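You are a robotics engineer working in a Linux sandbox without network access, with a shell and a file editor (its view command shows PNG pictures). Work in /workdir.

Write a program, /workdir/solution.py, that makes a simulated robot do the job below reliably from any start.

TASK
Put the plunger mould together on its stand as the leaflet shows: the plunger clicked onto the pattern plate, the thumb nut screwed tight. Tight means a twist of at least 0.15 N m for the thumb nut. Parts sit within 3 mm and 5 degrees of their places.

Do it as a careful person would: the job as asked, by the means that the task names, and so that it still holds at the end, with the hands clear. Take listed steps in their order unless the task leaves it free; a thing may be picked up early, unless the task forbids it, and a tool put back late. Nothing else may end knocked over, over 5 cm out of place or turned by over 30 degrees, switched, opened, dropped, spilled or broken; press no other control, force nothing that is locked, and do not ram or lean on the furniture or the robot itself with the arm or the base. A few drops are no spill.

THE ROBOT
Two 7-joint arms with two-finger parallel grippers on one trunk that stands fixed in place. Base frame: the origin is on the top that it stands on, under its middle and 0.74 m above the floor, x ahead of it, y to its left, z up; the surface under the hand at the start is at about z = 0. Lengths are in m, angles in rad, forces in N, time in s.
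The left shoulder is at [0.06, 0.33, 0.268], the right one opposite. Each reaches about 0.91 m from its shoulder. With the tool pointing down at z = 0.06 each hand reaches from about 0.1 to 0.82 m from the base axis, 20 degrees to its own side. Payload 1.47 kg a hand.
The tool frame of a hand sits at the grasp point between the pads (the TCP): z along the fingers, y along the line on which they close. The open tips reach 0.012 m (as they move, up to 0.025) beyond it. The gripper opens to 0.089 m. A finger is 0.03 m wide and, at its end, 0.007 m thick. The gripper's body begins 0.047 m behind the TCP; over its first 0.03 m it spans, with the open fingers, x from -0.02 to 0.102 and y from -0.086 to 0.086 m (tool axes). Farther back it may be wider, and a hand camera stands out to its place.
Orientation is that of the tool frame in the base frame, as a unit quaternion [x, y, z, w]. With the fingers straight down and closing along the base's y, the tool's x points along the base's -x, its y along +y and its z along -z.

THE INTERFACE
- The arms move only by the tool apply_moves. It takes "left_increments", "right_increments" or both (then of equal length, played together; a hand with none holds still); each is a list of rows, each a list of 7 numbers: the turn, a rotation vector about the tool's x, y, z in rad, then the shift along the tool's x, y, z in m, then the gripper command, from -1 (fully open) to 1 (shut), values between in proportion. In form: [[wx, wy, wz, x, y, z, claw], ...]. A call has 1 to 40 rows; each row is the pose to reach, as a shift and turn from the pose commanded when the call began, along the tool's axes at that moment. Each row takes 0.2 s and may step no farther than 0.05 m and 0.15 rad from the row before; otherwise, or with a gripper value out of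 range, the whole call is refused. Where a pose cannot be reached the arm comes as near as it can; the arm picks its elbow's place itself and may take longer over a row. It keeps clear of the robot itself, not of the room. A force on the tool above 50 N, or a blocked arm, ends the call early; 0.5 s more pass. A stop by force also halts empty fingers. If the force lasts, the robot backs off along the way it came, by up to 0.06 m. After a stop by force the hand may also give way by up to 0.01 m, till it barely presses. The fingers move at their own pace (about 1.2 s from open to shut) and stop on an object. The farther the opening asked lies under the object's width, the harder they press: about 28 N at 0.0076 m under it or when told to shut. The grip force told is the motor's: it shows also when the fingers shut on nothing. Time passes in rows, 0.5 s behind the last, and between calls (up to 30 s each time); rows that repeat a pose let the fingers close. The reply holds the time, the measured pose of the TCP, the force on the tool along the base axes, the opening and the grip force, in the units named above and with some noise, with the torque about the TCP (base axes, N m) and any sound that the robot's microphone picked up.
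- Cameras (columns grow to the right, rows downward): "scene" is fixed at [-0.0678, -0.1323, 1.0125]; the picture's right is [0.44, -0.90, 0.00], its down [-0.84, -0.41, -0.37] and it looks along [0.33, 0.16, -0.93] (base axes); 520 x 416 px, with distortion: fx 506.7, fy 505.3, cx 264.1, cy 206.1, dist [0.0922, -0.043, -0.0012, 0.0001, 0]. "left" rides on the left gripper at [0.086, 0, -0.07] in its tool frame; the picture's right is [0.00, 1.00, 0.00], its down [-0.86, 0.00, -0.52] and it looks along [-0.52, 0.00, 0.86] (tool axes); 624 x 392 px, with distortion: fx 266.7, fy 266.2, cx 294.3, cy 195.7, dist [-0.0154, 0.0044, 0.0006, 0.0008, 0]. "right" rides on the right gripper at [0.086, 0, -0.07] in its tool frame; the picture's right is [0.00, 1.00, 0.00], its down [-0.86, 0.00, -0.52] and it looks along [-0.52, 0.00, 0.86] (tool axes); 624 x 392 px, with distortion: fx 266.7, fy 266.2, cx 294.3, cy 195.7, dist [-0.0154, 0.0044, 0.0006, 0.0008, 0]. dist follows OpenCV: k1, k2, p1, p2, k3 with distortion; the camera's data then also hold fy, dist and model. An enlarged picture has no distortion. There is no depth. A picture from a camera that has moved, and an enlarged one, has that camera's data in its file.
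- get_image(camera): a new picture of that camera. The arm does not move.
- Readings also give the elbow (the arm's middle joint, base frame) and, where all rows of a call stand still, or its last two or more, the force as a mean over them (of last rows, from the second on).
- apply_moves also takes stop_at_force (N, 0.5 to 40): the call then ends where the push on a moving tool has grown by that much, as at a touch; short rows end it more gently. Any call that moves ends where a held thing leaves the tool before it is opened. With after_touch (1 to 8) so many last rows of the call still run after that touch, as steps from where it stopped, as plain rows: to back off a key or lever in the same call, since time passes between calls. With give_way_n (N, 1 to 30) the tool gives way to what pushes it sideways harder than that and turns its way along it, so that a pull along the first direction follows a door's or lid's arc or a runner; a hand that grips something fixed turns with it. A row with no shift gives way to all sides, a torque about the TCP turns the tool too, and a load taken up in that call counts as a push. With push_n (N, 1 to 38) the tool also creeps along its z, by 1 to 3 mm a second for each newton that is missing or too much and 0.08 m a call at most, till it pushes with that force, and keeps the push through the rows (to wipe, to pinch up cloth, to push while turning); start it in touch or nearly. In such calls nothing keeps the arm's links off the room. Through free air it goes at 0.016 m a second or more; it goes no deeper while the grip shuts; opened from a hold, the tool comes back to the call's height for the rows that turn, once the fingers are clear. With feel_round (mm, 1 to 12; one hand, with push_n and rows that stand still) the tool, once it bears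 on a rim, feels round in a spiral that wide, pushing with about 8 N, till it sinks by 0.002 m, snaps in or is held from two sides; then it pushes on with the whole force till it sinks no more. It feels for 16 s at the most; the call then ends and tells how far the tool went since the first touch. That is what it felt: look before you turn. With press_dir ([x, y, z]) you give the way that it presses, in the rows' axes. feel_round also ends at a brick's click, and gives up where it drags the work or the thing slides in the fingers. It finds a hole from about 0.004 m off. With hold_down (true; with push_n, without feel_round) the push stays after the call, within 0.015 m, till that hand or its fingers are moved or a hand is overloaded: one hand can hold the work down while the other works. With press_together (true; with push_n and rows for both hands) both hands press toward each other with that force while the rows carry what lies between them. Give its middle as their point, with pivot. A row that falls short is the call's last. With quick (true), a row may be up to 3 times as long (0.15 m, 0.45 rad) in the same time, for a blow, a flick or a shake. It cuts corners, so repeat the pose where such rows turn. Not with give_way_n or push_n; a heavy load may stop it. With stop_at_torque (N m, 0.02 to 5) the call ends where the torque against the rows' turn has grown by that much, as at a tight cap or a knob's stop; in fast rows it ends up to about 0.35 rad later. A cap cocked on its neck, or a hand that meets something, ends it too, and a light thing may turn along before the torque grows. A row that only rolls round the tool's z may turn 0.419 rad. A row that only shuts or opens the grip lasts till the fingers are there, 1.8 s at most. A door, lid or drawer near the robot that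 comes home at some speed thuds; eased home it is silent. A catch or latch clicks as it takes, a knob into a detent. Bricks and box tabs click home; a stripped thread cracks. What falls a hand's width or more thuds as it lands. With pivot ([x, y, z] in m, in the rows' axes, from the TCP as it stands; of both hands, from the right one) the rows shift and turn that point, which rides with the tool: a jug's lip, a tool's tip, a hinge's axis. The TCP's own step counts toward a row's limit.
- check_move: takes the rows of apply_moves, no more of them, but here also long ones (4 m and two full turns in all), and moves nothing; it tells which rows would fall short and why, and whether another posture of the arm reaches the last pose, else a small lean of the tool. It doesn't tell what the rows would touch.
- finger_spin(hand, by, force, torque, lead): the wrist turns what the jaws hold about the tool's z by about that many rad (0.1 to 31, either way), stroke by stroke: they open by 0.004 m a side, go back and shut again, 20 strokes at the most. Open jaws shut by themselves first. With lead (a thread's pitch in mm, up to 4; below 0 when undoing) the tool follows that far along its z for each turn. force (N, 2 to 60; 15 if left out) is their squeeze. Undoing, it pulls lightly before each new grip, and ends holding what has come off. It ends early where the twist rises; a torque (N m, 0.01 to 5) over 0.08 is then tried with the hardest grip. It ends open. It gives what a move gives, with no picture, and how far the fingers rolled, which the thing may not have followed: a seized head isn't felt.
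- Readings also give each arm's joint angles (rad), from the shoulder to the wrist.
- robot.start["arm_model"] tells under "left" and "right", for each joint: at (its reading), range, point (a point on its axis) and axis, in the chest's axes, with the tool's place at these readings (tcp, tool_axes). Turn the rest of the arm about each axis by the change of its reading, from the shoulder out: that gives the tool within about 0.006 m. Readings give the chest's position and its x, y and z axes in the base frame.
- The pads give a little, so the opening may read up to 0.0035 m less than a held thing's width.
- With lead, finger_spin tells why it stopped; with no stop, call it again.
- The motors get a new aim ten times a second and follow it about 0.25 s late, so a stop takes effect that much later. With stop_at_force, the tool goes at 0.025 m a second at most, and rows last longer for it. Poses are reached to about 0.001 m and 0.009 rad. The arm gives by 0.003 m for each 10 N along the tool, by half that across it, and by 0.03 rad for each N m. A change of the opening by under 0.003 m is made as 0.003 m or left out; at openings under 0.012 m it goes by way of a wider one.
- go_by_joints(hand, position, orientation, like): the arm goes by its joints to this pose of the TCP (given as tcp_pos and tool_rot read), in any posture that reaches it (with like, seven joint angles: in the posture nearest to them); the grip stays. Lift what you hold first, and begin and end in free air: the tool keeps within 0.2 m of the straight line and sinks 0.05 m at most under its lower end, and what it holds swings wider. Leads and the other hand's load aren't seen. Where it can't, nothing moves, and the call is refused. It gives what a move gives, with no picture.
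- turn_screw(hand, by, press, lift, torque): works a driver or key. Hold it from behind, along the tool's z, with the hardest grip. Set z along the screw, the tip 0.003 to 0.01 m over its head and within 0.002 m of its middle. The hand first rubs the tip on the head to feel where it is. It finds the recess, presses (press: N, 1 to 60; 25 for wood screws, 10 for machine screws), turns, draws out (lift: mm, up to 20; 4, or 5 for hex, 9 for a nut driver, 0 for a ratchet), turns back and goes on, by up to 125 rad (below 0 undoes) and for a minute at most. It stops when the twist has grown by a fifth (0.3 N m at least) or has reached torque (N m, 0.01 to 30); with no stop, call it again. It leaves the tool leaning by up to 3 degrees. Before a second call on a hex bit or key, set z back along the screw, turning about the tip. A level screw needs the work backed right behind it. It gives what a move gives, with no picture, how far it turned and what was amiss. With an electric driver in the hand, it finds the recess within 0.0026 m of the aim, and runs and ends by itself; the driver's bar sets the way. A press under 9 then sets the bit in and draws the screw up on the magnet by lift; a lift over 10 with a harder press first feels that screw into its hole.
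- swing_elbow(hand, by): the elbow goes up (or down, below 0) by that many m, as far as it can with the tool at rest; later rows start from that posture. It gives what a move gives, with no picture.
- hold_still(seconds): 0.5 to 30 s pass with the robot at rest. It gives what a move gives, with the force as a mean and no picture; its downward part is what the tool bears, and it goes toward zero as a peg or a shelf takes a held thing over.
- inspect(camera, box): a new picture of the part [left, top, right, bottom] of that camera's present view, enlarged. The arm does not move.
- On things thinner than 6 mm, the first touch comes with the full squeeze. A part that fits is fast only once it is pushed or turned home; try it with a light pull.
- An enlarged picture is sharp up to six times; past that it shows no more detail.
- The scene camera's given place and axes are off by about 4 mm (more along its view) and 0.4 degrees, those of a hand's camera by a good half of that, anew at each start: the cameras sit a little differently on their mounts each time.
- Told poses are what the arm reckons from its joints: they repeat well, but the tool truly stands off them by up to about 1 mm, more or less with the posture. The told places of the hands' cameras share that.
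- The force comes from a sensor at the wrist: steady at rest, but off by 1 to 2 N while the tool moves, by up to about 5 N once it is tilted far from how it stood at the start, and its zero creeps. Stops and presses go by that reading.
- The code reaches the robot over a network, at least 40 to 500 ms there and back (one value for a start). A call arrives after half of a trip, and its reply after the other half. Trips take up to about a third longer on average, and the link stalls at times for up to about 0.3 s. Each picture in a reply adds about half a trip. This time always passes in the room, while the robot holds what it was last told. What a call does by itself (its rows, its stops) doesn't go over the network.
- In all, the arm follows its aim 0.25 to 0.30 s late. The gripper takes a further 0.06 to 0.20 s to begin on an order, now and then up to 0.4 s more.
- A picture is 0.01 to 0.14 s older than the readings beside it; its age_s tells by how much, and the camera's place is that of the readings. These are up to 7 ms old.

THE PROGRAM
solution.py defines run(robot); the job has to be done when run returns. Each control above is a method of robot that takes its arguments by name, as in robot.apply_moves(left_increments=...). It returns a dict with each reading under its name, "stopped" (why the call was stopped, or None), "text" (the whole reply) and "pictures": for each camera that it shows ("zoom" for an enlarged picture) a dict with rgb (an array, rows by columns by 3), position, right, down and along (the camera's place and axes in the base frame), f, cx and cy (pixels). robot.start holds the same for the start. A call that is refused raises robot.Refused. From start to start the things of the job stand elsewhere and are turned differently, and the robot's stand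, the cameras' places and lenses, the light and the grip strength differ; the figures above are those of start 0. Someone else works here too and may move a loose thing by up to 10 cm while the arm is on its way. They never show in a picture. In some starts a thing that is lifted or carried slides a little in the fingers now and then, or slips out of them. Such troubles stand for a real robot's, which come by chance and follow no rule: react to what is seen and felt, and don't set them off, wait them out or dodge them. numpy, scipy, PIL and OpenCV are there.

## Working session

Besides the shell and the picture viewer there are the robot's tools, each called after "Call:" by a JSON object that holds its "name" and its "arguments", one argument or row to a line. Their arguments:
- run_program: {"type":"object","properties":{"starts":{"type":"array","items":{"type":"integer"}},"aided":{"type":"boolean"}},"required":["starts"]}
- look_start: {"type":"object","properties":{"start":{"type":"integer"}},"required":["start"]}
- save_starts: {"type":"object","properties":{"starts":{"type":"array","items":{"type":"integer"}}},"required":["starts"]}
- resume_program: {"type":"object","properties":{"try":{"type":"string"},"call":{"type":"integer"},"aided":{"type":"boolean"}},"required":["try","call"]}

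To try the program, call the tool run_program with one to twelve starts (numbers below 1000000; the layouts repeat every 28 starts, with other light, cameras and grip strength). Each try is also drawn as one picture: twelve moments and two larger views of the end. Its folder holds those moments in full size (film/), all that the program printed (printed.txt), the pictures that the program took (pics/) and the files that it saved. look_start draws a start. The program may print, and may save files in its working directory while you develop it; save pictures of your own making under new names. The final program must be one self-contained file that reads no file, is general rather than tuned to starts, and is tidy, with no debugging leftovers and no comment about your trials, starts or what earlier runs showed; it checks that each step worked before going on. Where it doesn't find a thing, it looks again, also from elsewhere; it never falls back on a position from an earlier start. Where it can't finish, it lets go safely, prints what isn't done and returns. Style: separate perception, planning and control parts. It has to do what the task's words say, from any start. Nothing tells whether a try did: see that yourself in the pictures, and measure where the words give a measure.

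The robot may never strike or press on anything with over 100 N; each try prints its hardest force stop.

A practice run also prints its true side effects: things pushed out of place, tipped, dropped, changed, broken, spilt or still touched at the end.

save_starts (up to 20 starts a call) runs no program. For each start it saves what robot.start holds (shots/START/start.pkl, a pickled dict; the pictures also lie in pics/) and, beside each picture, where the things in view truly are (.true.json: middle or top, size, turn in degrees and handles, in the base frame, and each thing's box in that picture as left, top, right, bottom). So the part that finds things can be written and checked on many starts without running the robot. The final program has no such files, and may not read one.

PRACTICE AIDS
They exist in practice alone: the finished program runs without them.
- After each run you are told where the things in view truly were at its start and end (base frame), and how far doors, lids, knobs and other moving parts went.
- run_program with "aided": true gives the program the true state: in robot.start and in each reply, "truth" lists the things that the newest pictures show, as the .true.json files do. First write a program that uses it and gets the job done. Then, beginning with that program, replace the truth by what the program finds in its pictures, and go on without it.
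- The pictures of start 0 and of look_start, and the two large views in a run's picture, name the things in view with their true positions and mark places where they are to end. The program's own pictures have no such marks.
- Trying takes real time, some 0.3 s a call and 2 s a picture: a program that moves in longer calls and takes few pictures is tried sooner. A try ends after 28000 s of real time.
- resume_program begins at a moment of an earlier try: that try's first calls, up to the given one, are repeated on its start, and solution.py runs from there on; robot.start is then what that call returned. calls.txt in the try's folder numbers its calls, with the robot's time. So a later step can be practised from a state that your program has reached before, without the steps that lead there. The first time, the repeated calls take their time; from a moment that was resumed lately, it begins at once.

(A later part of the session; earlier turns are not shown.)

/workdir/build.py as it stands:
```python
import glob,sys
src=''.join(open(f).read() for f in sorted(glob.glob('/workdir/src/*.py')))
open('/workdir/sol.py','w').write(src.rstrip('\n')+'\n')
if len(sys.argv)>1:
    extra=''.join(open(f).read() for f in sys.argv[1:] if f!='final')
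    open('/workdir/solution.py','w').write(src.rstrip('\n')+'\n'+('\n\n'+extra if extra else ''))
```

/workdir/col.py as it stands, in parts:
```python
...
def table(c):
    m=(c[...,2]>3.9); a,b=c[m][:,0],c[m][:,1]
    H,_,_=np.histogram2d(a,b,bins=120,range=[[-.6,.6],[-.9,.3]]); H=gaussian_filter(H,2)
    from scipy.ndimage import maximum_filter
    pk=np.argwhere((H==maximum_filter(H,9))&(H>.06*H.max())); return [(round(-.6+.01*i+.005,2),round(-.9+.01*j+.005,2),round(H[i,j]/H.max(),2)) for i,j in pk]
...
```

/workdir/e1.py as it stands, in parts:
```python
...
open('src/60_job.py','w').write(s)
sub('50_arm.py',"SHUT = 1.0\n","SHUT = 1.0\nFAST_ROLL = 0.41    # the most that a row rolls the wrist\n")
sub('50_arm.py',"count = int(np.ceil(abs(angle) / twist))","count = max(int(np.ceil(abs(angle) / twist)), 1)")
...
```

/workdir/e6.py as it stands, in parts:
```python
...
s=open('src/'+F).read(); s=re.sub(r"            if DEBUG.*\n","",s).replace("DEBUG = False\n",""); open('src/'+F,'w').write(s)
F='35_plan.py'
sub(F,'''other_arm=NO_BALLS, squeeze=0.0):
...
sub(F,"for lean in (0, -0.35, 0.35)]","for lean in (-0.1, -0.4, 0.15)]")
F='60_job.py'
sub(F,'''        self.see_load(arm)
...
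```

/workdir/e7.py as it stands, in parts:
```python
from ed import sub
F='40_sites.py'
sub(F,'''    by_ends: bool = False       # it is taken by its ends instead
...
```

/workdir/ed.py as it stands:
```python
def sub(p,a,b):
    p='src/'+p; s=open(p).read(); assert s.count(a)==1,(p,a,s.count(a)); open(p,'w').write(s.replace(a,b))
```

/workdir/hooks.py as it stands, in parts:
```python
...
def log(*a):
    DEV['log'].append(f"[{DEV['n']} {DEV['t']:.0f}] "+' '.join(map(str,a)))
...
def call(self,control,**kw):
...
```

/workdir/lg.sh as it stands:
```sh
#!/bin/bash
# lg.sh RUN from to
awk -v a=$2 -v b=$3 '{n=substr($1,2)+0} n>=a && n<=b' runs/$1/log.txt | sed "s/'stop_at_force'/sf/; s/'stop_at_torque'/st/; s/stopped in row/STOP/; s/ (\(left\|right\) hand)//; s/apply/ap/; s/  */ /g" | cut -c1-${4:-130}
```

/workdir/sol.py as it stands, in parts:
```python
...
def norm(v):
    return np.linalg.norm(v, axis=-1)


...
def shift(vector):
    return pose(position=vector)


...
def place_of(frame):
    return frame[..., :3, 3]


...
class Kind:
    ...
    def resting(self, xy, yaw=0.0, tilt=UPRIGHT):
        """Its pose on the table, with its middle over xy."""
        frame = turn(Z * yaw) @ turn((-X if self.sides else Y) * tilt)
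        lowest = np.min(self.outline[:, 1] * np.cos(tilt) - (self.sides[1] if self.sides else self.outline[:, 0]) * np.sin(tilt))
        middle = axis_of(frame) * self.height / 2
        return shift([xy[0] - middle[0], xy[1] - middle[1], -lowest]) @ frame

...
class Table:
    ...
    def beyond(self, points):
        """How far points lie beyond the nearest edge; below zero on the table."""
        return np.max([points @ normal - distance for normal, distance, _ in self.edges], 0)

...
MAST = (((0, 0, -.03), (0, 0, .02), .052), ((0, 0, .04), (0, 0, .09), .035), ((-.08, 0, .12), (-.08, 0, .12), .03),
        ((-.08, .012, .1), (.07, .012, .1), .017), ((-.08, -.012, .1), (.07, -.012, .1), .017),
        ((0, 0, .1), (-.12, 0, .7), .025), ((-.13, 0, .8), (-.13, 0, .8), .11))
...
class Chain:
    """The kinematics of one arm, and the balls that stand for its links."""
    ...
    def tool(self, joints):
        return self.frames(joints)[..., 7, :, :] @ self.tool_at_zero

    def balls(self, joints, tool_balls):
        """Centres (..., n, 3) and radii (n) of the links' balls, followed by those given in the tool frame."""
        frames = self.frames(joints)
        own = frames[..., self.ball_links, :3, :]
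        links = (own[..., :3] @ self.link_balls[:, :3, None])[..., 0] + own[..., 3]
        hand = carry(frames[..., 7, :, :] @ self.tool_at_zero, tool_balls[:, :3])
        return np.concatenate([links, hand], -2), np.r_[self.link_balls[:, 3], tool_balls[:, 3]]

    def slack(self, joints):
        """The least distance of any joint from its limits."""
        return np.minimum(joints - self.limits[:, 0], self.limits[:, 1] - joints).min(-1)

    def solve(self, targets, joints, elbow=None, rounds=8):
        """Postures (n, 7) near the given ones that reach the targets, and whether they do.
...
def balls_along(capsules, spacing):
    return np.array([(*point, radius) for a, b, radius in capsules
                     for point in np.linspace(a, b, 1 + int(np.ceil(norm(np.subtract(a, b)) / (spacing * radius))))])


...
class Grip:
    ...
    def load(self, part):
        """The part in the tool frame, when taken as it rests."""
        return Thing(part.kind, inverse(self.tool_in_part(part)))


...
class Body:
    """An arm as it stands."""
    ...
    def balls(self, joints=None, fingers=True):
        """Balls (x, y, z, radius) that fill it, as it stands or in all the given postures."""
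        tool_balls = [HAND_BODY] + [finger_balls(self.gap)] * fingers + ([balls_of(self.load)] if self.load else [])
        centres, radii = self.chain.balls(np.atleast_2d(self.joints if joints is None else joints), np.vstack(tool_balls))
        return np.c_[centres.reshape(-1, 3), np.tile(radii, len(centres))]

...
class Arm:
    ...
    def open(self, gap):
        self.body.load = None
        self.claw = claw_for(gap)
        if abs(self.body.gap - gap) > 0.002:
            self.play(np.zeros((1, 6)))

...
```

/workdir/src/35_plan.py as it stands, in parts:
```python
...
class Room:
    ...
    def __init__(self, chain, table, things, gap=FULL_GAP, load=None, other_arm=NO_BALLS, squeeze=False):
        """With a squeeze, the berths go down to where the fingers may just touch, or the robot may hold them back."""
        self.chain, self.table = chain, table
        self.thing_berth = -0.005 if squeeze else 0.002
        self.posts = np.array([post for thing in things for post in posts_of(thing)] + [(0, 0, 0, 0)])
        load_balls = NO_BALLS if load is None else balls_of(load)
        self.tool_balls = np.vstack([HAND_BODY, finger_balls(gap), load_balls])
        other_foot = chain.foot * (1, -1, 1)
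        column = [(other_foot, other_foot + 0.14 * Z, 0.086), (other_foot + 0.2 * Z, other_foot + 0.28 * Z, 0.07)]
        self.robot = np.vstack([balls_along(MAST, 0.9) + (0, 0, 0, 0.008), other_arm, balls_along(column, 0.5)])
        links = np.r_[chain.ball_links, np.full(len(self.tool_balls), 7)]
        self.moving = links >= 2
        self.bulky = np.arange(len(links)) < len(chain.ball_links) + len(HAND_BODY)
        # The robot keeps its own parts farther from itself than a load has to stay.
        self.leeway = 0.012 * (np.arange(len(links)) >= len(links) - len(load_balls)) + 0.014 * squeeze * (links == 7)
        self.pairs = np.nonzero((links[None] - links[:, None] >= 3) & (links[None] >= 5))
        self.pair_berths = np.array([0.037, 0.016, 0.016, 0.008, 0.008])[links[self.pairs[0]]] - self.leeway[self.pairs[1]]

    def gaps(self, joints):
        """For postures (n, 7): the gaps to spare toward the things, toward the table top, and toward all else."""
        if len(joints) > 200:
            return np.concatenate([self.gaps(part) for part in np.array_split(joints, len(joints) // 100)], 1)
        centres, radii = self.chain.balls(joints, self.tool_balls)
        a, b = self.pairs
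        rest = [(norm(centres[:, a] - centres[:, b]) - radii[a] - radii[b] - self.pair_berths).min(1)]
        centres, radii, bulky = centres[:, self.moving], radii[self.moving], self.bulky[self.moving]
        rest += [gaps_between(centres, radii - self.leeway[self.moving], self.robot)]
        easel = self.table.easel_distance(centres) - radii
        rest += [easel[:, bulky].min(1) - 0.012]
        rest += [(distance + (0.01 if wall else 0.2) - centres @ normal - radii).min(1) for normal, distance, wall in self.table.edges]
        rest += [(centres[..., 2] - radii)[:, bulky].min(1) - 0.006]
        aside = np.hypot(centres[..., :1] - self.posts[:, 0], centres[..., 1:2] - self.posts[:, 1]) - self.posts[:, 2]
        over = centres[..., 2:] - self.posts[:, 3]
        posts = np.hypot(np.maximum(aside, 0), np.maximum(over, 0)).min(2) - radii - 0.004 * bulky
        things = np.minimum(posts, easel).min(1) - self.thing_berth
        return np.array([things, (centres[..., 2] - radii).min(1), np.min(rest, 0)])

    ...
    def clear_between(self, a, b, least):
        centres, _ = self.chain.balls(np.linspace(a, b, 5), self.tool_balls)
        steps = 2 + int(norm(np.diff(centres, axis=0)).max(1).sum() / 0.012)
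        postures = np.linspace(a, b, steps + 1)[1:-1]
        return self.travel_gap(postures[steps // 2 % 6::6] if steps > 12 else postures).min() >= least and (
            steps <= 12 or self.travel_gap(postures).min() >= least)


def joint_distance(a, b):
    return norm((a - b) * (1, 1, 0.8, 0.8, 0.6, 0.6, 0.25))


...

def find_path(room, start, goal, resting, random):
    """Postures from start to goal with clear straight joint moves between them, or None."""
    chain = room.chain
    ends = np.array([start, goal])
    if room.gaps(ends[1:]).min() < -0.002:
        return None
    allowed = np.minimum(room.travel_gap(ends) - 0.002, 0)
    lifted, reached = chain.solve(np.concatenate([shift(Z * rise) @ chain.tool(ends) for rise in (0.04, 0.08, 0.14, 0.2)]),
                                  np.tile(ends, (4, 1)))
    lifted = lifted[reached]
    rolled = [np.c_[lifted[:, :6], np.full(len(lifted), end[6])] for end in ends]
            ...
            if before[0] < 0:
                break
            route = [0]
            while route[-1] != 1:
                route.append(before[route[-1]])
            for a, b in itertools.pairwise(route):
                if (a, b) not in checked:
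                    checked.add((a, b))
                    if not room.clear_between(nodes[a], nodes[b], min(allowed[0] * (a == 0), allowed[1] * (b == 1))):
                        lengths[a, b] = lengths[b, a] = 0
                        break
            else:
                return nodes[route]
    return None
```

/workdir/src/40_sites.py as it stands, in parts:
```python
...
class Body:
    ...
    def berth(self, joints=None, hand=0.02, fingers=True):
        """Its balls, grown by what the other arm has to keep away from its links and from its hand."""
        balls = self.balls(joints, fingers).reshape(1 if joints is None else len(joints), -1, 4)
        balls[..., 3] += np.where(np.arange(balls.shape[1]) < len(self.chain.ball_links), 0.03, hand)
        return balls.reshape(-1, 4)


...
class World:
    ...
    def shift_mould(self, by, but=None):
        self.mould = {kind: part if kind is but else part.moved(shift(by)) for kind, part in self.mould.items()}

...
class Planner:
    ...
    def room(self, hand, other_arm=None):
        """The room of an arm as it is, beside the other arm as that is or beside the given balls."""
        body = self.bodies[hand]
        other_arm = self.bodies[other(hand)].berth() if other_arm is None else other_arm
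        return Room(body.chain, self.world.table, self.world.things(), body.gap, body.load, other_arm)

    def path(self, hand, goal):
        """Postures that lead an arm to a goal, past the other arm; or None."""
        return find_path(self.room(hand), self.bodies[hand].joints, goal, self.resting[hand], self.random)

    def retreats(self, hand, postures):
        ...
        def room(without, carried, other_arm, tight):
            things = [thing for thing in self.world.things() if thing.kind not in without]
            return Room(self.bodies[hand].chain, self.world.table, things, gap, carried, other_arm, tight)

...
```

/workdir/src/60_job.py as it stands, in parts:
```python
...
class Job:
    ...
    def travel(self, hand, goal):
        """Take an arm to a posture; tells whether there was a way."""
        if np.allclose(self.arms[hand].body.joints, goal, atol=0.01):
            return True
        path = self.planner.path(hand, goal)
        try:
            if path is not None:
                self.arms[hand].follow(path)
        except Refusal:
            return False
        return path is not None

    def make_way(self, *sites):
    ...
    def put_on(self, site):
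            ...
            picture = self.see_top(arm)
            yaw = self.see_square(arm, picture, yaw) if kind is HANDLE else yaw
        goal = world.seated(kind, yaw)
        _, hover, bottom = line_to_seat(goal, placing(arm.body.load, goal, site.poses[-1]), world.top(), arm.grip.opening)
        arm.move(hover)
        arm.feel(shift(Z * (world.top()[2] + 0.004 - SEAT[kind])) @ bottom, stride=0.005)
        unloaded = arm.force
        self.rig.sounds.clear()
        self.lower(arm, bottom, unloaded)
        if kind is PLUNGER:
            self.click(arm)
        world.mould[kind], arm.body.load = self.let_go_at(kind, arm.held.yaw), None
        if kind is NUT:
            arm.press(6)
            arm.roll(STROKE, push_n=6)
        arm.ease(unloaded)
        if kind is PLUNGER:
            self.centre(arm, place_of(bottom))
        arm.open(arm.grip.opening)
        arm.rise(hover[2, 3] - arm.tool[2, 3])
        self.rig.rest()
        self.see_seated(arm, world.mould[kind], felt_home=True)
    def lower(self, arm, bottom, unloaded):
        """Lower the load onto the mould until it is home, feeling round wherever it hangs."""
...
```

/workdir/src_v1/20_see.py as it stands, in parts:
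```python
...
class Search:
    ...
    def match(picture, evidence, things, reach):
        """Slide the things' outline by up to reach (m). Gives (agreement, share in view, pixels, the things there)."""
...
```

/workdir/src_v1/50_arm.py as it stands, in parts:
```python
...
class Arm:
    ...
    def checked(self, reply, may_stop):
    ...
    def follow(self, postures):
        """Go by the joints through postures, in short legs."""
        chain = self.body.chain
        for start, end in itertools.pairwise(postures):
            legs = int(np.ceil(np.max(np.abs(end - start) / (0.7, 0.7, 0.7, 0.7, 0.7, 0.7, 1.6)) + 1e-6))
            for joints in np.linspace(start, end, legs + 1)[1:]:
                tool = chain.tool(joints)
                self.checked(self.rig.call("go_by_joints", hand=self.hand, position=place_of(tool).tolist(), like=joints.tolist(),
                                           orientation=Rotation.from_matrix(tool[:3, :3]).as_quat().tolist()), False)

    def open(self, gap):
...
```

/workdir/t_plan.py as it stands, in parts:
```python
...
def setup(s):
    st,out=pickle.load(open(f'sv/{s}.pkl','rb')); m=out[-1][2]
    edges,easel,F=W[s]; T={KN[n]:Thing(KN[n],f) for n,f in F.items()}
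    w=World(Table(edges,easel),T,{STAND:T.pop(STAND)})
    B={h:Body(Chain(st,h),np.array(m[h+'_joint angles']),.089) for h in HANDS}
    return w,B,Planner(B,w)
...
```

Call:
{"name": "run_program", "arguments": {
  "starts": [126],
  "aided": true
}}

```text
start 126: the program ran to its end; ended at 837 s after 509 calls; force stops 0; side effects: none; picture: runs/043_start126/film.png
truly, at the start (base frame, m): mould stand middle [0.197, -0.134, 0.026], turned -24.0 degrees; pattern plate middle [0.383, -0.02, 0.01], turned 132.0 degrees; mould barrel middle [0.203, 0.139, 0.037], turned 17.0 degrees; coil spring middle [0.405, -0.307, 0.023], turned 28.0 degrees; spring collar middle [0.301, -0.227, 0.005], turned -36.0 degrees; cross handle middle [0.197, -0.361, 0.007], turned 83.0 degrees; plunger middle [0.408, -0.186, 0.014], turned -123.0 degrees; thumb nut middle [0.2, -0.449, 0.01], turned -157.0 degrees; peg block middle [0.33, -0.31, 0.014], turned -90.0 degrees; leaflet middle [0.615, -0.133, 0.133], turned -90.0 degrees; sealed corn starch tub middle [0.65, -0.65, 0.064], turned -90.0 degrees
truly, at the end (base frame, m): mould stand middle [0.197, -0.134, 0.026], turned -24.0 degrees; mould barrel middle [0.197, -0.135, 0.051], turned 77.0 degrees; coil spring middle [0.198, -0.135, 0.111], turned -108.0 degrees; spring collar middle [0.197, -0.135, 0.138], turned 8.0 degrees; cross handle middle [0.197, -0.134, 0.151], turned 137.0 degrees; plunger middle [0.197, -0.135, 0.115], turned -43.0 degrees; thumb nut middle [0.197, -0.135, 0.167], turned 2.0 degrees; leaflet middle [0.615, -0.133, 0.133], turned -90.0 degrees; peg block middle [0.33, -0.31, 0.014], turned -90.0 degrees
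A step went wrong: the left arm falls short of a pose.
FINAL yaw 0.0 nut z 0.158 last T ['22.', '14.', '25.', '24.', '42.']
The mould is put together and the thumb nut is tight.
refused 1 calls 509 t 836.5 cpu 90
```

```bash
cd /workdir && grep "mould .* moved" runs/042_start126/log.txt | awk -F'moved' '{print $1 $2}' | cut -c1-110 | awk '{print}' | sed -n '8,24p'; echo; grep -B12 -A6 "REFUSED\|falls short" runs/043_start126/log.txt | cut -c1-330 | head -60
```

```text
[113 198] mould plunger share 0.76  [-0.2 -0.   0. ] err [ 0.9 -0.5  0. ]
[140 260] mould barrel share 0.85  [-7.1  6.4  0. ] err [ 0.8 -1.1 -0. ]
[140 260] mould stand share 0.99  [ 0.5 -2.1 -0. ] err [ 0.8 -1.2  0. ]
[140 260] mould barrel share 0.93  [-0.2  0.1  0. ] err [ 0.6 -1.  -0. ]
[141 260] mould plunger share 0.68  [ 0.3 -0.3  0. ] err [ 0.9 -0.3  0. ]
[161 298] mould barrel share 0.93  [-0.3  0.4 -0. ] err [ 0.6 -0.9 -0. ]
[161 298] mould stand share 0.99  [ 0.6 -0.3 -0. ] err [ 1.2 -1.1  0. ]
[161 298] mould barrel share 0.95  [ 0.1 -0.   0. ] err [ 0.6 -1.  -0. ]
[162 298] mould plunger share 0.86  [ 0.1 -0.1  0. ] err [ 0.7 -0.   0. ]
[290 489] mould collar share 0.92  [ 0.1 -0.  -0. ] err [ 0.8 -0.   0. ]
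[290 489] mould stand share 0.99  [ 0.1  0.3 -0. ] err [ 1.4 -0.8  0. ]
[290 489] mould collar share 0.89  [0.1 0.  0. ] err [ 0.9 -0.   0. ]
[291 489] mould plunger share 0.90  [-0.2  0.1  0. ] err [0.7 0.1 0. ]
[338 574] mould collar share 0.91  [-0.2  0.1 -0. ] err [0.5 0.2 0. ]
[338 574] mould stand share 0.99  [-0.1 -0.3 -0. ] err [ 1.1 -1.   0. ]
[338 574] mould collar share 0.90  [-0. -0.  0.] err [0.5 0.2 0. ]
[339 574] mould plunger share 0.94  [ 0.1 -0.1  0. ] err [0.6 0.  0. ]

[161 297] l apply 3  p [ 197.2 -134.9  210.6] F [-0.2  0.3 -0.3] T [-3. -1.  0.] g 39.6
[163 298] height collar share 0.98 moved [-0.2  0.1  0.6] tilt 0.4 err [ 0.3 -0.4  0.6] truetilt 0
[163 298] colour collar 0.83
[163 298] PLAN handle 0 left -40 2.7 0.3 [240.  20.   7.]
[164 304] l go_by 0  p [ 182.1 -224.9  238.2] F [-0.3  0.9  0.3] T [-10.  -3.   5.] g 39.6 dq 0.08
[165 306] l go_by 0  p [ 207.1 -290.7  290.5] F [-0.1  1.5  0.5] T [-12.   0.   3.] g 39.6 dq 0.08
[166 307] l go_by 0  p [ 200.7 -305.6  198.8] F [-0.2  1.3  0.7] T [-7. -3.  5.] g 39.6 dq 0.08
[167 309] l go_by 0  p [ 207.5 -291.2   90.5] F [-0.1  1.2  0.5] T [-8. -3.  3.] g 39.6 dq 0.07
[169 310] resting handle share 0.96 moved [-0.7 -1.8  1.1] tilt 0.0 err [-0.   0.3  1.1] truetilt 0 yawerr 0
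[169 310] colour handle 0.96
[170 312] l apply 3  p [ 201.6 -326.6   71.7] F [-0.1  1.4  0.6] T [-11.  -1.   2.] g 39.6
[171 314] l apply 10 {'stop_at_force': 3.0} p [ 200.5 -327.2   40.1] F [-0.2  1.3  0.5] T [-10.  -2.   3.] g 39.6 left hand out of reach, approached as far as the arm can: row 9 (row 9: the arm would meet the robot's body; short by 0.004 m and 0.0 rad)
[171 314] TROUBLE the left arm falls short of a pose
[172 316] l apply 2  p [ 200.3 -327.    69.7] F [0.1 1.3 0.7] T [-9.  0.  0.] g 39.6
[173 318] r go_by 0  p [ 352.9 -325.6  519.8] F [-0.5 -0.7 -0.5] T [ 8. -8. -1.] g 25.6 dq 0.02
[174 318] TROUBLE the robot refused a call: it found no way there; nothing moved
[174 318] REFUSED go_by_joints the robot refused a call: it found no way there; nothing moved right [0.134, -0.452, -0.016, 1.616, -0.113, 1.925, 1.983] [-0.448, -0.316, 0.39, 1.379, 0.017, 2.021, 2.369] [1.641, 0.67, -0.295, 1.778, 1.552, 0.318, -1.648]
[175 320] r go_by 0  p [ 333.6 -357.1  479.7] F [-0.3 -0.4 -0.1] T [ 6. -6. -1.] g 25.6 dq 0.02
[176 322] r go_by 0  p [ 311.5 -382.6  432.9] F [-0.1 -0.1 -0.3] T [ 1. -2.  0.] g 25.6 dq 0.01
[177 325] r go_by 0  p [ 288.9 -400.   378.5] F [-0.3 -0.2 -0.2] T [ 2. -3. -1.] g 25.6 dq 0.02
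[178 327] r go_by 0  p [ 266.2 -404.9  319.7] F [-0.1 -0.4 -0.2] T [ 6. -2. -1.] g 25.6 dq 0.03
[179 329] r apply 1  p [ 266.2 -404.8  319.7] F [-0.2 -0.4 -0.4] T [ 5. -4. -1.] g 88.7
[180 330] l go_by 0  p [ 200.6 -326.4  149.2] F [0.1 1.  0.4] T [-7.  2.  0.] g 39.6 dq 0.06
```

```bash
cd /workdir && ./lg.sh 042_start126 113 141 125
```

```text
[113 198] mould plunger share 0.76 moved [-0.2 -0. 0. ] err [ 0.9 -0.5 0. ]
[114 202] l ap 3 p [ 202.7 -134.6 245.4] F [-1.2 1. 0.6] T [-11. -23. 7.] g 54.7
[115 203] l ap 2 {sf: 3.0} p [ 202.2 -135.5 235.7] F [-1.4 1. 0.3] T [-13. -24. 8.] g 54.7
[116 211] l ap 40 {sf: 3.0} p [ 201.7 -135.5 108.1] F [-1.5 1.4 0.4] T [ -7. -24. 7.] g 54.7 STOP 34: the force on the tool c
[117 226] l ap 5 {'push_n': 8, 'feel_round': 4} p [ 194.1 -128.4 75.9] F [ 0.6 -1.3 10.2] T [ -4. -14. 8.] g 54.7 the left to
[118 227] l ap 1 p [ 193.9 -128. 76. ] F [ 1.2 -2.8 4.2] T [-20. -22. 11.] g 54.7
[119 228] l ap 1 p [ 193.9 -128. 76. ] F [ 1.3 -2.5 2.5] T [-19. -24. 10.] g 54.7
[120 229] l ap 1 p [ 193.9 -128. 76. ] F [ 1.3 -2.6 2.3] T [-17. -23. 10.] g 54.7
[121 230] l ap 1 {sf: 3.0} p [ 193.9 -127.9 75.9] F [ 1.1 -1.7 4.4] T [-16. -19. 12.] g 54.7
[122 231] l ap 1 p [ 193.9 -127.9 75.9] F [ 1.4 -2.3 2.5] T [-20. -21. 11.] g 54.7
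[123 232] l ap 1 p [ 193.6 -127.7 75.9] F [ 1.8 -3. 0.3] T [-21. -24. 10.] g 54.7
[124 234] l ap 1 p [ 193.6 -127.7 75.8] F [-1.3 1. 0.7] T [-12. -22. 8.] g 70.7
[125 236] l ap 9 p [ 192.5 -126.5 244. ] F [-1.3 0.7 0.8] T [ -7. -21. 5.] g 70.7
[127 237] height barrel share 0.27 NONE
[127 237] PLAN spring 0 left 15 0.2 0.1 final
[128 242] l ap 1 p [ 192.5 -126.7 244. ] F [-1.2 0.7 0.7] T [ -8. -20. 5.] g 32.0
[129 245] l go_by 0 p [ 405.9 -286.1 113.9] F [0.1 0.7 0. ] T [-10. 3. 1.] g 32.0 dq 0.01
[131 246] resting spring share 0.88 moved [ 0.5 -1. 0. ] tilt 0.2 err [ 0.7 0.5 -0.5] truetilt 0
[132 248] l ap 2 p [ 405.8 -303.6 87.3] F [0. 0.7 0.3] T [-10. 1. -1.] g 32.0
[133 251] l ap 11 {sf: 3.0} p [ 405.6 -303.4 46.1] F [0.2 0.6 0.1] T [-8. 2. -1.] g 32.0
[134 252] l ap 1 p [ 405.6 -303.4 45.9] F [0.1 0.5 0. ] T [-6. 3. -1.] g 15.7
[135 254] l ap 3 p [ 406. -304.1 86.4] F [ 0.2 0.4 -0.3] T [-5. 4. -2.] g 15.7
[136 255] l ap 2 p [ 405.6 -286.6 114.6] F [-0.2 0.5 -0.1] T [-7. -1. 0.] g 15.7
[137 257] l go_by 0 p [ 291.1 -227.5 195.1] F [-0.3 0.6 0.4] T [-7. -5. 2.] g 15.7 dq 0.02
[138 259] l go_by 0 p [ 187.8 -129. 263.6] F [-0.7 0.4 0.2] T [ -6. -10. 1.] g 15.7 dq 0.06
[140 260] mould barrel share 0.85 moved [-7.1 6.4 0. ] err [ 0.8 -1.1 -0. ]
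[140 260] mould stand share 0.99 moved [ 0.5 -2.1 -0. ] err [ 0.8 -1.2 0. ]
[140 260] mould barrel share 0.93 moved [-0.2 0.1 0. ] err [ 0.6 -1. -0. ]
[141 260] mould plunger share 0.68 moved [ 0.3 -0.3 0. ] err [ 0.9 -0.3 0. ]
```

```bash
cd /workdir && cat st.py | head -30; ls shots | head -40 | tr '\n' ' '; ls sv | tr '\n' ' '; cat > q1.py <<'E'
from dev import *
st=pickle.load(open('sv/14.pkl','rb'))[0]
L,R=Chain(st,'left'),Chain(st,'right')
ql=np.array([1.641, 0.67, -0.295, 1.778, 1.552, 0.318, -1.648]); qr=np.array([0.134, -0.452, -0.016, 1.616, -0.113, 1.925, 1.983]); qg=np.array([-0.448, -0.316, 0.39, 1.379, 0.017, 2.021, 2.369])
print(L.tool(ql))
def rep(ql,qr):
    a=Body(L,ql,.04).balls(); b=Body(R,qr,.0256).balls()
    d=norm(a[:,None,:3]-b[:,:3])-a[:,None,3]-b[:,3]
    la=np.r_[L.ball_links,[7]*100]; lb=np.r_[R.ball_links,[7]*100]
    i,j=np.unravel_index(d.argmin(),d.shape); print('arm-arm',d.min().round(4),la[i],a[i],lb[j],b[j])
    m=balls_along(MAST,.3); d=norm(a[:,None,:3]-m[:,:3])-a[:,None,3]-m[:,3]; d[la[:len(a)]<2]=9
    i,j=np.unravel_index(d.argmin(),d.shape); print('  mast',d.min().round(4),la[i],a[i],m[j])
    d=norm(b[:,None,:3]-m[:,:3])-b[:,None,3]-m[:,3]; d[lb[:len(b)]<2]=9; print('  r mast',d.min().round(4))
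for s in (0,.25,.5,.75,1): rep(ql,qr+s*(qg-qr))
q,ok=L.solve((shift(-Z*.03)@L.tool(ql))[None],ql[None]); rep(q[0],qr); print(q, L.slack(q))
E
python q1.py
```

```text
from t_plan import *
import t_why
KN={k.name:k for k in NAMES}
def stock(run,i=-1):
    """world, bodies, planner, views, truth of a recorded look round"""
    s=int(run.split('start')[1]); r=pickle.load(open(f'runs/{run}/stock.pkl','rb'))[i]
    w0,B,_=setup(s%28)
    w=World(Table(*r['table']),{KN[n]:Thing(KN[n],f) for n,f in r['loose']},{KN[n]:Thing(KN[n],f) for n,f in r['mould']})
    views=[View(Picture({**d,'rgb':cv2.imdecode(d['rgb'],1)},t),bal,b) for d,t,bal,b in r['views']]
    return w,B,Planner(B,w),views,r['truth']
def nm(g): return f"{g.slant}{'e'*g.by_ends}{'t'*g.turning}{'c'*(g.spare<.01)}{'a'*int(g.along>0)}h{g.height*1000:.0f}"
def why(w,B,th,n=4):
    o=[]; k=th.kind
    for h in HANDS:
        for g in GRIPS[k]:
            if abs(g.lean(th.rest))>=1.1: continue
            ld=g.load(th); lines=np.array([line_to_part(q,q.frame@inverse(ld.frame),g.width,.04) for q in turns_of(th)])
            r=[]
            for j,l in((2,None),(0,ld)):
                room=Room(B[h].chain,w.table,[t for t in w.things() if t.kind is not k],g.opening,l); i,Q=B[h].chain.postures(lines[:,j])
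                r.append(max(((t_why.detail(room,q) if j==2 else min(t_why.detail(room,q),(room.travel_gap(q[None])[0],'travel'))) for q in Q),default=(-1,'noik')))
            o.append((min(r[0][0],r[1][0]),f"{h[0]}{nm(g)}: "+' | '.join(f'{v*1000:.0f} {kk}' for v,kk in r)))
    for v,m in sorted(o,reverse=True)[:n]: print('   ',m)
0 1 10 11 12 13 14 15 16 17 18 19 2 20 21 22 23 24 25 26 27 3 4 5 6 7 8 9 0.pkl 1.pkl 10.pkl 11.pkl 12.pkl 13.pkl 14.pkl 15.pkl 16.pkl 17.pkl 18.pkl 19.pkl 2.pkl 20.pkl 21.pkl 22.pkl 23.pkl 24.pkl 25.pkl 26.pkl 27.pkl 3.pkl 31.pkl 4.pkl 5.pkl 6.pkl 7.pkl 8.pkl 9.pkl [[-0.089 -0.993 -0.074  0.2  ]
 [-0.76   0.116 -0.639 -0.327]
 [ 0.643 -0.001 -0.766  0.07 ]
 [ 0.     0.     0.     1.   ]]
arm-arm 0.0397 7 [ 0.162 -0.289  0.109  0.021] 0 [ 0.06  -0.33   0.117  0.05 ]
  mast 0.0976 3 [0.06  0.109 0.466 0.047] [-0.067  0.     0.437  0.025]
  r mast 0.2008
arm-arm 0.0397 7 [ 0.162 -0.289  0.109  0.021] 0 [ 0.06  -0.33   0.117  0.05 ]
  mast 0.0976 3 [0.06  0.109 0.466 0.047] [-0.067  0.     0.437  0.025]
  r mast 0.1977
arm-arm 0.0376 6 [ 0.143 -0.165  0.262  0.041] 2 [ 0.07  -0.271  0.267  0.05 ]
  mast 0.0976 3 [0.06  0.109 0.466 0.047] [-0.067  0.     0.437  0.025]
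  r mast 0.1977
arm-arm 0.0347 6 [ 0.143 -0.165  0.262  0.041] 2 [ 0.078 -0.273  0.267  0.05 ]
  mast 0.0976 3 [0.06  0.109 0.466 0.047] [-0.067  0.     0.437  0.025]
  r mast 0.2008
arm-arm 0.0328 6 [ 0.143 -0.165  0.262  0.041] 2 [ 0.081 -0.263  0.298  0.047]
  mast 0.0976 3 [0.06  0.109 0.466 0.047] [-0.067  0.     0.437  0.025]
  r mast 0.2068
arm-arm 0.0396 7 [ 0.162 -0.289  0.079  0.021] 0 [ 0.06  -0.33   0.073  0.05 ]
  mast 0.0904 3 [0.063 0.096 0.451 0.047] [-0.064  0.     0.422  0.025]
  r mast 0.2008
[[ 1.614  0.735 -0.263  1.743  1.657  0.308 -1.755]] [1.043]
```

```bash
cd /workdir && cat > q2.py <<'E'
from t_plan import *
import re,glob
for f in sorted(glob.glob('runs/04[02]_*/log.txt')):
    s=int(f.split('start')[1].split('/')[0]); w,B,_=setup(s%28)
    held={'l':False,'r':False}; P=[]; last={'l':None,'r':None}
    for l in open(f):
        m=re.match(r'\[(\d+) (\d+)\] ([lr]) (\w+) (\d+).*? p \[(.*?)\].* g ([\d.]+)',l)
        if not m: continue
        h,g=m[3],float(m[7]); p=np.array(m[6].split(),float)
        if m[4]=='apply' and m[5]=='1' and last[h] is not None:
            if g<last[h]-4 and g>5: held[h]=True
            elif g>last[h]+4 or g<5: held[h]=False
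        last[h]=g
        if held[h] and m[4]=='go_by' and g>5: P.append(p/1000)
    P=np.array(P); b=w.table.beyond(P)
    print(f[5:17],len(P),'z max %.2f'%P[:,2].max(),'n>0.33:',(P[:,2]>.33).sum(),'beyond max %.2f'%b.max(),'n>-0.05:',(b>-.05).sum())
E
python q2.py
```

```text
040_start100 55 z max 0.39 n>0.33: 4 beyond max -0.09 n>-0.05: 0
040_start101 54 z max 0.42 n>0.33: 3 beyond max -0.15 n>-0.05: 0
040_start103 36 z max 0.37 n>0.33: 1 beyond max -0.17 n>-0.05: 0
040_start104 39 z max 0.32 n>0.33: 0 beyond max -0.22 n>-0.05: 0
040_start106 47 z max 0.33 n>0.33: 2 beyond max -0.15 n>-0.05: 0
040_start107 76 z max 0.46 n>0.33: 3 beyond max 0.09 n>-0.05: 7
040_start108 7 z max 0.32 n>0.33: 0 beyond max -0.16 n>-0.05: 0
040_start109 129 z max 0.45 n>0.33: 28 beyond max -0.10 n>-0.05: 0
040_start110 29 z max 0.30 n>0.33: 0 beyond max -0.22 n>-0.05: 0
040_start111 73 z max 0.30 n>0.33: 0 beyond max -0.08 n>-0.05: 0
040_start98/ 68 z max 0.36 n>0.33: 2 beyond max -0.19 n>-0.05: 0
040_start99/ 110 z max 0.38 n>0.33: 21 beyond max -0.19 n>-0.05: 0
042_start126 32 z max 0.33 n>0.33: 0 beyond max -0.21 n>-0.05: 0
042_start127 26 z max 0.30 n>0.33: 0 beyond max -0.22 n>-0.05: 0
042_start128 32 z max 0.39 n>0.33: 1 beyond max -0.17 n>-0.05: 0
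042_start129 54 z max 0.36 n>0.33: 2 beyond max -0.10 n>-0.05: 0
042_start131 32 z max 0.34 n>0.33: 1 beyond max -0.21 n>-0.05: 0
042_start132 30 z max 0.37 n>0.33: 1 beyond max -0.20 n>-0.05: 0
042_start134 31 z max 0.37 n>0.33: 2 beyond max -0.16 n>-0.05: 0
042_start135 35 z max 0.30 n>0.33: 0 beyond max -0.25 n>-0.05: 0
042_start136 27 z max 0.38 n>0.33: 1 beyond max -0.16 n>-0.05: 0
042_start137 35 z max 0.51 n>0.33: 3 beyond max -0.23 n>-0.05: 0
042_start138 30 z max 0.36 n>0.33: 1 beyond max -0.25 n>-0.05: 0
042_start139 41 z max 0.32 n>0.33: 0 beyond max -0.17 n>-0.05: 0
```

```bash
cd /workdir && cp -r src src_v2 && cat > e8.py <<'E'
from ed import sub
sub('35_plan.py','''column = [(other_foot, other_foot + 0.14 * Z, 0.086), (other_foot + 0.2 * Z, other_foot + 0.28 * Z, 0.07)]''',
'''column = [(other_foot, other_foot + 0.14 * Z, 0.094), (other_foot + 0.2 * Z, other_foot + 0.28 * Z, 0.085)]''')
sub('35_plan.py','''        # The robot keeps its own parts farther from itself than a load has to stay.
        self.leeway = 0.012 * (np.arange(len(links)) >= len(links) - len(load_balls)) + 0.014 * squeeze * (links == 7)
''','''        self.carried = np.arange(len(links)) >= len(links) - len(load_balls)
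        # The robot keeps its own parts farther from itself than a load has to stay.
        self.leeway = 0.012 * self.carried + 0.014 * squeeze * (links == 7)
''')
sub('35_plan.py','''        rest += [(distance + (0.01 if wall else 0.2) - centres @ normal - radii).min(1) for normal, distance, wall in self.table.edges]
''','''        overhang = np.where(self.carried[self.moving], 0.01, 0.2)
        rest += [(distance + (0.01 if wall else overhang) - centres @ normal - radii).min(1) for normal, distance, wall in self.table.edges]
''')
sub('35_plan.py','''def find_path(room, start, goal, resting, random):
    """Postures from start to goal with clear straight joint moves between them, or None."""
''','''def crosses(a, b, leg):
    """Whether the straight joint move from a to b leads through the middle part of a leg (start, end)."""
    return joint_distance(np.linspace(a, b, 30), np.mean(leg, 0)).min() < 0.4 * joint_distance(*leg)


def find_path(room, start, goal, resting, barred, random):
    """Postures from start to goal with clear straight joint moves between them, none through a barred leg; or None."""
''')
sub('35_plan.py','''                    if not room.clear_between(nodes[a], nodes[b], min(allowed[0] * (a == 0), allowed[1] * (b == 1))):
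''','''                    least = min(allowed[0] * (a == 0), allowed[1] * (b == 1))
                    if any(crosses(nodes[a], nodes[b], leg) for leg in barred) or not room.clear_between(nodes[a], nodes[b], least):
''')
sub('40_sites.py','''    def path(self, hand, goal):
        """Postures that lead an arm to a goal, past the other arm; or None."""
        return find_path(self.room(hand), self.bodies[hand].joints, goal, self.resting[hand], self.random)
''','''    def path(self, hand, goal, barred=()):
        """Postures that lead an arm to a goal, past the other arm and not by the barred legs; or None."""
        return find_path(self.room(hand), self.bodies[hand].joints, goal, self.resting[hand], barred, self.random)
''')
sub('40_sites.py','''        balls[..., 3] += np.where(np.arange(balls.shape[1]) < len(self.chain.ball_links), 0.03, hand)
''','''        links = np.where(self.chain.ball_links < 3, 0.042, 0.03)
        balls[..., 3] += np.r_[links, np.full(balls.shape[1] - len(links), hand)]
''')
sub('50_arm.py','''        """Go by the joints through postures, in short legs."""''','''        """Go by the joints through postures, in short legs. Gives the leg (start, end) that the robot refuses, if any."""''')
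sub('50_arm.py','''                self.checked(self.rig.call("go_by_joints", hand=self.hand, position=place_of(tool).tolist(), like=joints.tolist(),
                                           orientation=Rotation.from_matrix(tool[:3, :3]).as_quat().tolist()), False)
''','''                try:
                    reply = self.rig.call("go_by_joints", hand=self.hand, position=place_of(tool).tolist(), like=joints.tolist(),
                                          orientation=Rotation.from_matrix(tool[:3, :3]).as_quat().tolist())
                except Refusal:
                    return self.body.joints, joints
                self.checked(reply, may_stop=False)
        return None
''')
sub('60_job.py','''        if np.allclose(self.arms[hand].body.joints, goal, atol=0.01):
            return True
        path = self.planner.path(hand, goal)
        try:
            if path is not None:
                self.arms[hand].follow(path)
        except Refusal:
            return False
        return path is not None
''','''        arm, barred = self.arms[hand], []
        if np.allclose(arm.body.joints, goal, atol=0.01):
            return True
        while len(barred) < 4 and (path := self.planner.path(hand, goal, barred)) is not None:
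            refused = arm.follow(path)
            if not refused:
                return True
            barred.append(refused)
        return False
''')
sub('60_job.py','''        self.lower(arm, bottom, unloaded)
''','''        self.lower(arm, bottom, unloaded)
        dragged = (arm.held.middle - goal.middle) * (1, 1, 0)
        if norm(dragged) > 0.005:
            world.shift_mould(dragged)
            bottom = shift(dragged) @ bottom
''')
E
python e8.py && python build.py hooks.py && cat t_plan.py | tail -42
```

```text
from dev import *
W=pickle.load(open('worlds.pkl','rb')); KN={k.name:k for k in NAMES}
def setup(s):
    st,out=pickle.load(open(f'sv/{s}.pkl','rb')); m=out[-1][2]
    edges,easel,F=W[s]; T={KN[n]:Thing(KN[n],f) for n,f in F.items()}
    w=World(Table(edges,easel),T,{STAND:T.pop(STAND)})
    B={h:Body(Chain(st,h),np.array(m[h+'_joint angles']),.089) for h in HANDS}
    return w,B,Planner(B,w)
def goto(P,B,site):
    o=other(site.hand); msg=''
    for g in P.retreats(o,site.postures):
        if g is B[o].joints: break
        p=P.path(o,g)
        if p is not None: B[o].joints=g; msg+='w'; break
    else: msg+='NOWAY'
    p=P.path(site.hand,site.postures[0]); B[site.hand].joints=site.postures[0]
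    return msg+('NOPATH' if p is None else str(len(p)))
def job(s,perturb=None):
    w,B,P=setup(s); t0=time.time(); msg=f'{s}:'
    if perturb: perturb(w)
    f=P.stand_shift()
    if f: msg+=f' STAND{f[1].hand[0]}{f[0].slant}({f[1].cost:.1f}){f[2]}'; w.shift_mould(f[2])
    for k in PARTS:
        for i in range(6):
            try: t=P.transfer(w.loose[k])
            except Trouble as e: msg+=f' !!{e}'; w.loose.pop(k); w.mould[k]=w.seated(k); break
            kk=t.pick.part.kind; b=B[t.pick.hand]; b.gap=t.grip.opening; a=goto(P,B,t.pick); b.load=Thing(kk,inverse(t.pick.poses[-1])@t.pick.part.frame); w.loose.pop(kk); msg+="*"*(kk is not k)
            a+='/'+goto(P,B,t.drop); b.load=None
            msg+=f" {k.name.split()[-1][:4] if i==0 else '>'}{t.pick.hand[0].upper()}{t.grip.slant}({t.pick.cost:.1f},{t.drop.cost:.1f};{a})"
            if t.final: w.mould[k]=t.drop.part; b.joints=t.drop.postures[3]; break
            w.loose[kk]=t.drop.part
    try:
        h,t=P.tightening(w.mould[HANDLE].yaw); B[t.hand].gap=.042; B[h.hand].gap=.04; a=goto(P,B,t); a+='/'+goto(P,B,h); B[h.hand].joints=h.postures[-1]; B[h.hand].gap=.022; p=P.path(t.hand,t.postures[0])
        msg+=f" hold{h.hand[0].upper()}{np.degrees(angle_between(axis_of(h.poses[-1]),-Z)):.0f}{'u' if h.poses[-1][2,0]>0 else 'd'}({h.cost:.1f},{t.cost:.1f};{a},{'NOPATH' if p is None else len(p)})"
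    except Trouble as e: msg+=f' !!{e}'
    print(msg,f'{time.time()-t0:.0f}s',flush=True)
if __name__=='__main__':
    for s in (map(int,sys.argv[1:]) if sys.argv[1:] else range(28)): job(s)
```

```bash
cd /workdir && python - <<'E'
from ed import sub
sub('60_job.py','''        dragged = (arm.held.middle - goal.middle) * (1, 1, 0)
        if norm(dragged) > 0.005:
            world.shift_mould(dragged)
            bottom = shift(dragged) @ bottom
''','')
E
python build.py hooks.py; export OMP_NUM_THREADS=1 OPENBLAS_NUM_THREADS=1; (python t_plan.py 0 2 4 6 8 10 12 14 16 18 20 22 24 26 > o1.txt 2>&1 &  python t_plan.py 1 3 5 7 9 11 13 15 17 19 21 23 25 27 > o2.txt 2>&1; wait); cat o1.txt o2.txt | sort -n | sed -E 's/\(([0-9.]+),([0-9.]+);[^)]*\)/(\1,\2)/g' | cut -c1-260; grep -c "NOPATH\|NOWAY" o1.txt o2.txt
```

```text
Still running in the background as job /tmp/bash_jobs.1000/6371a22cc659 (pid 9428).
```

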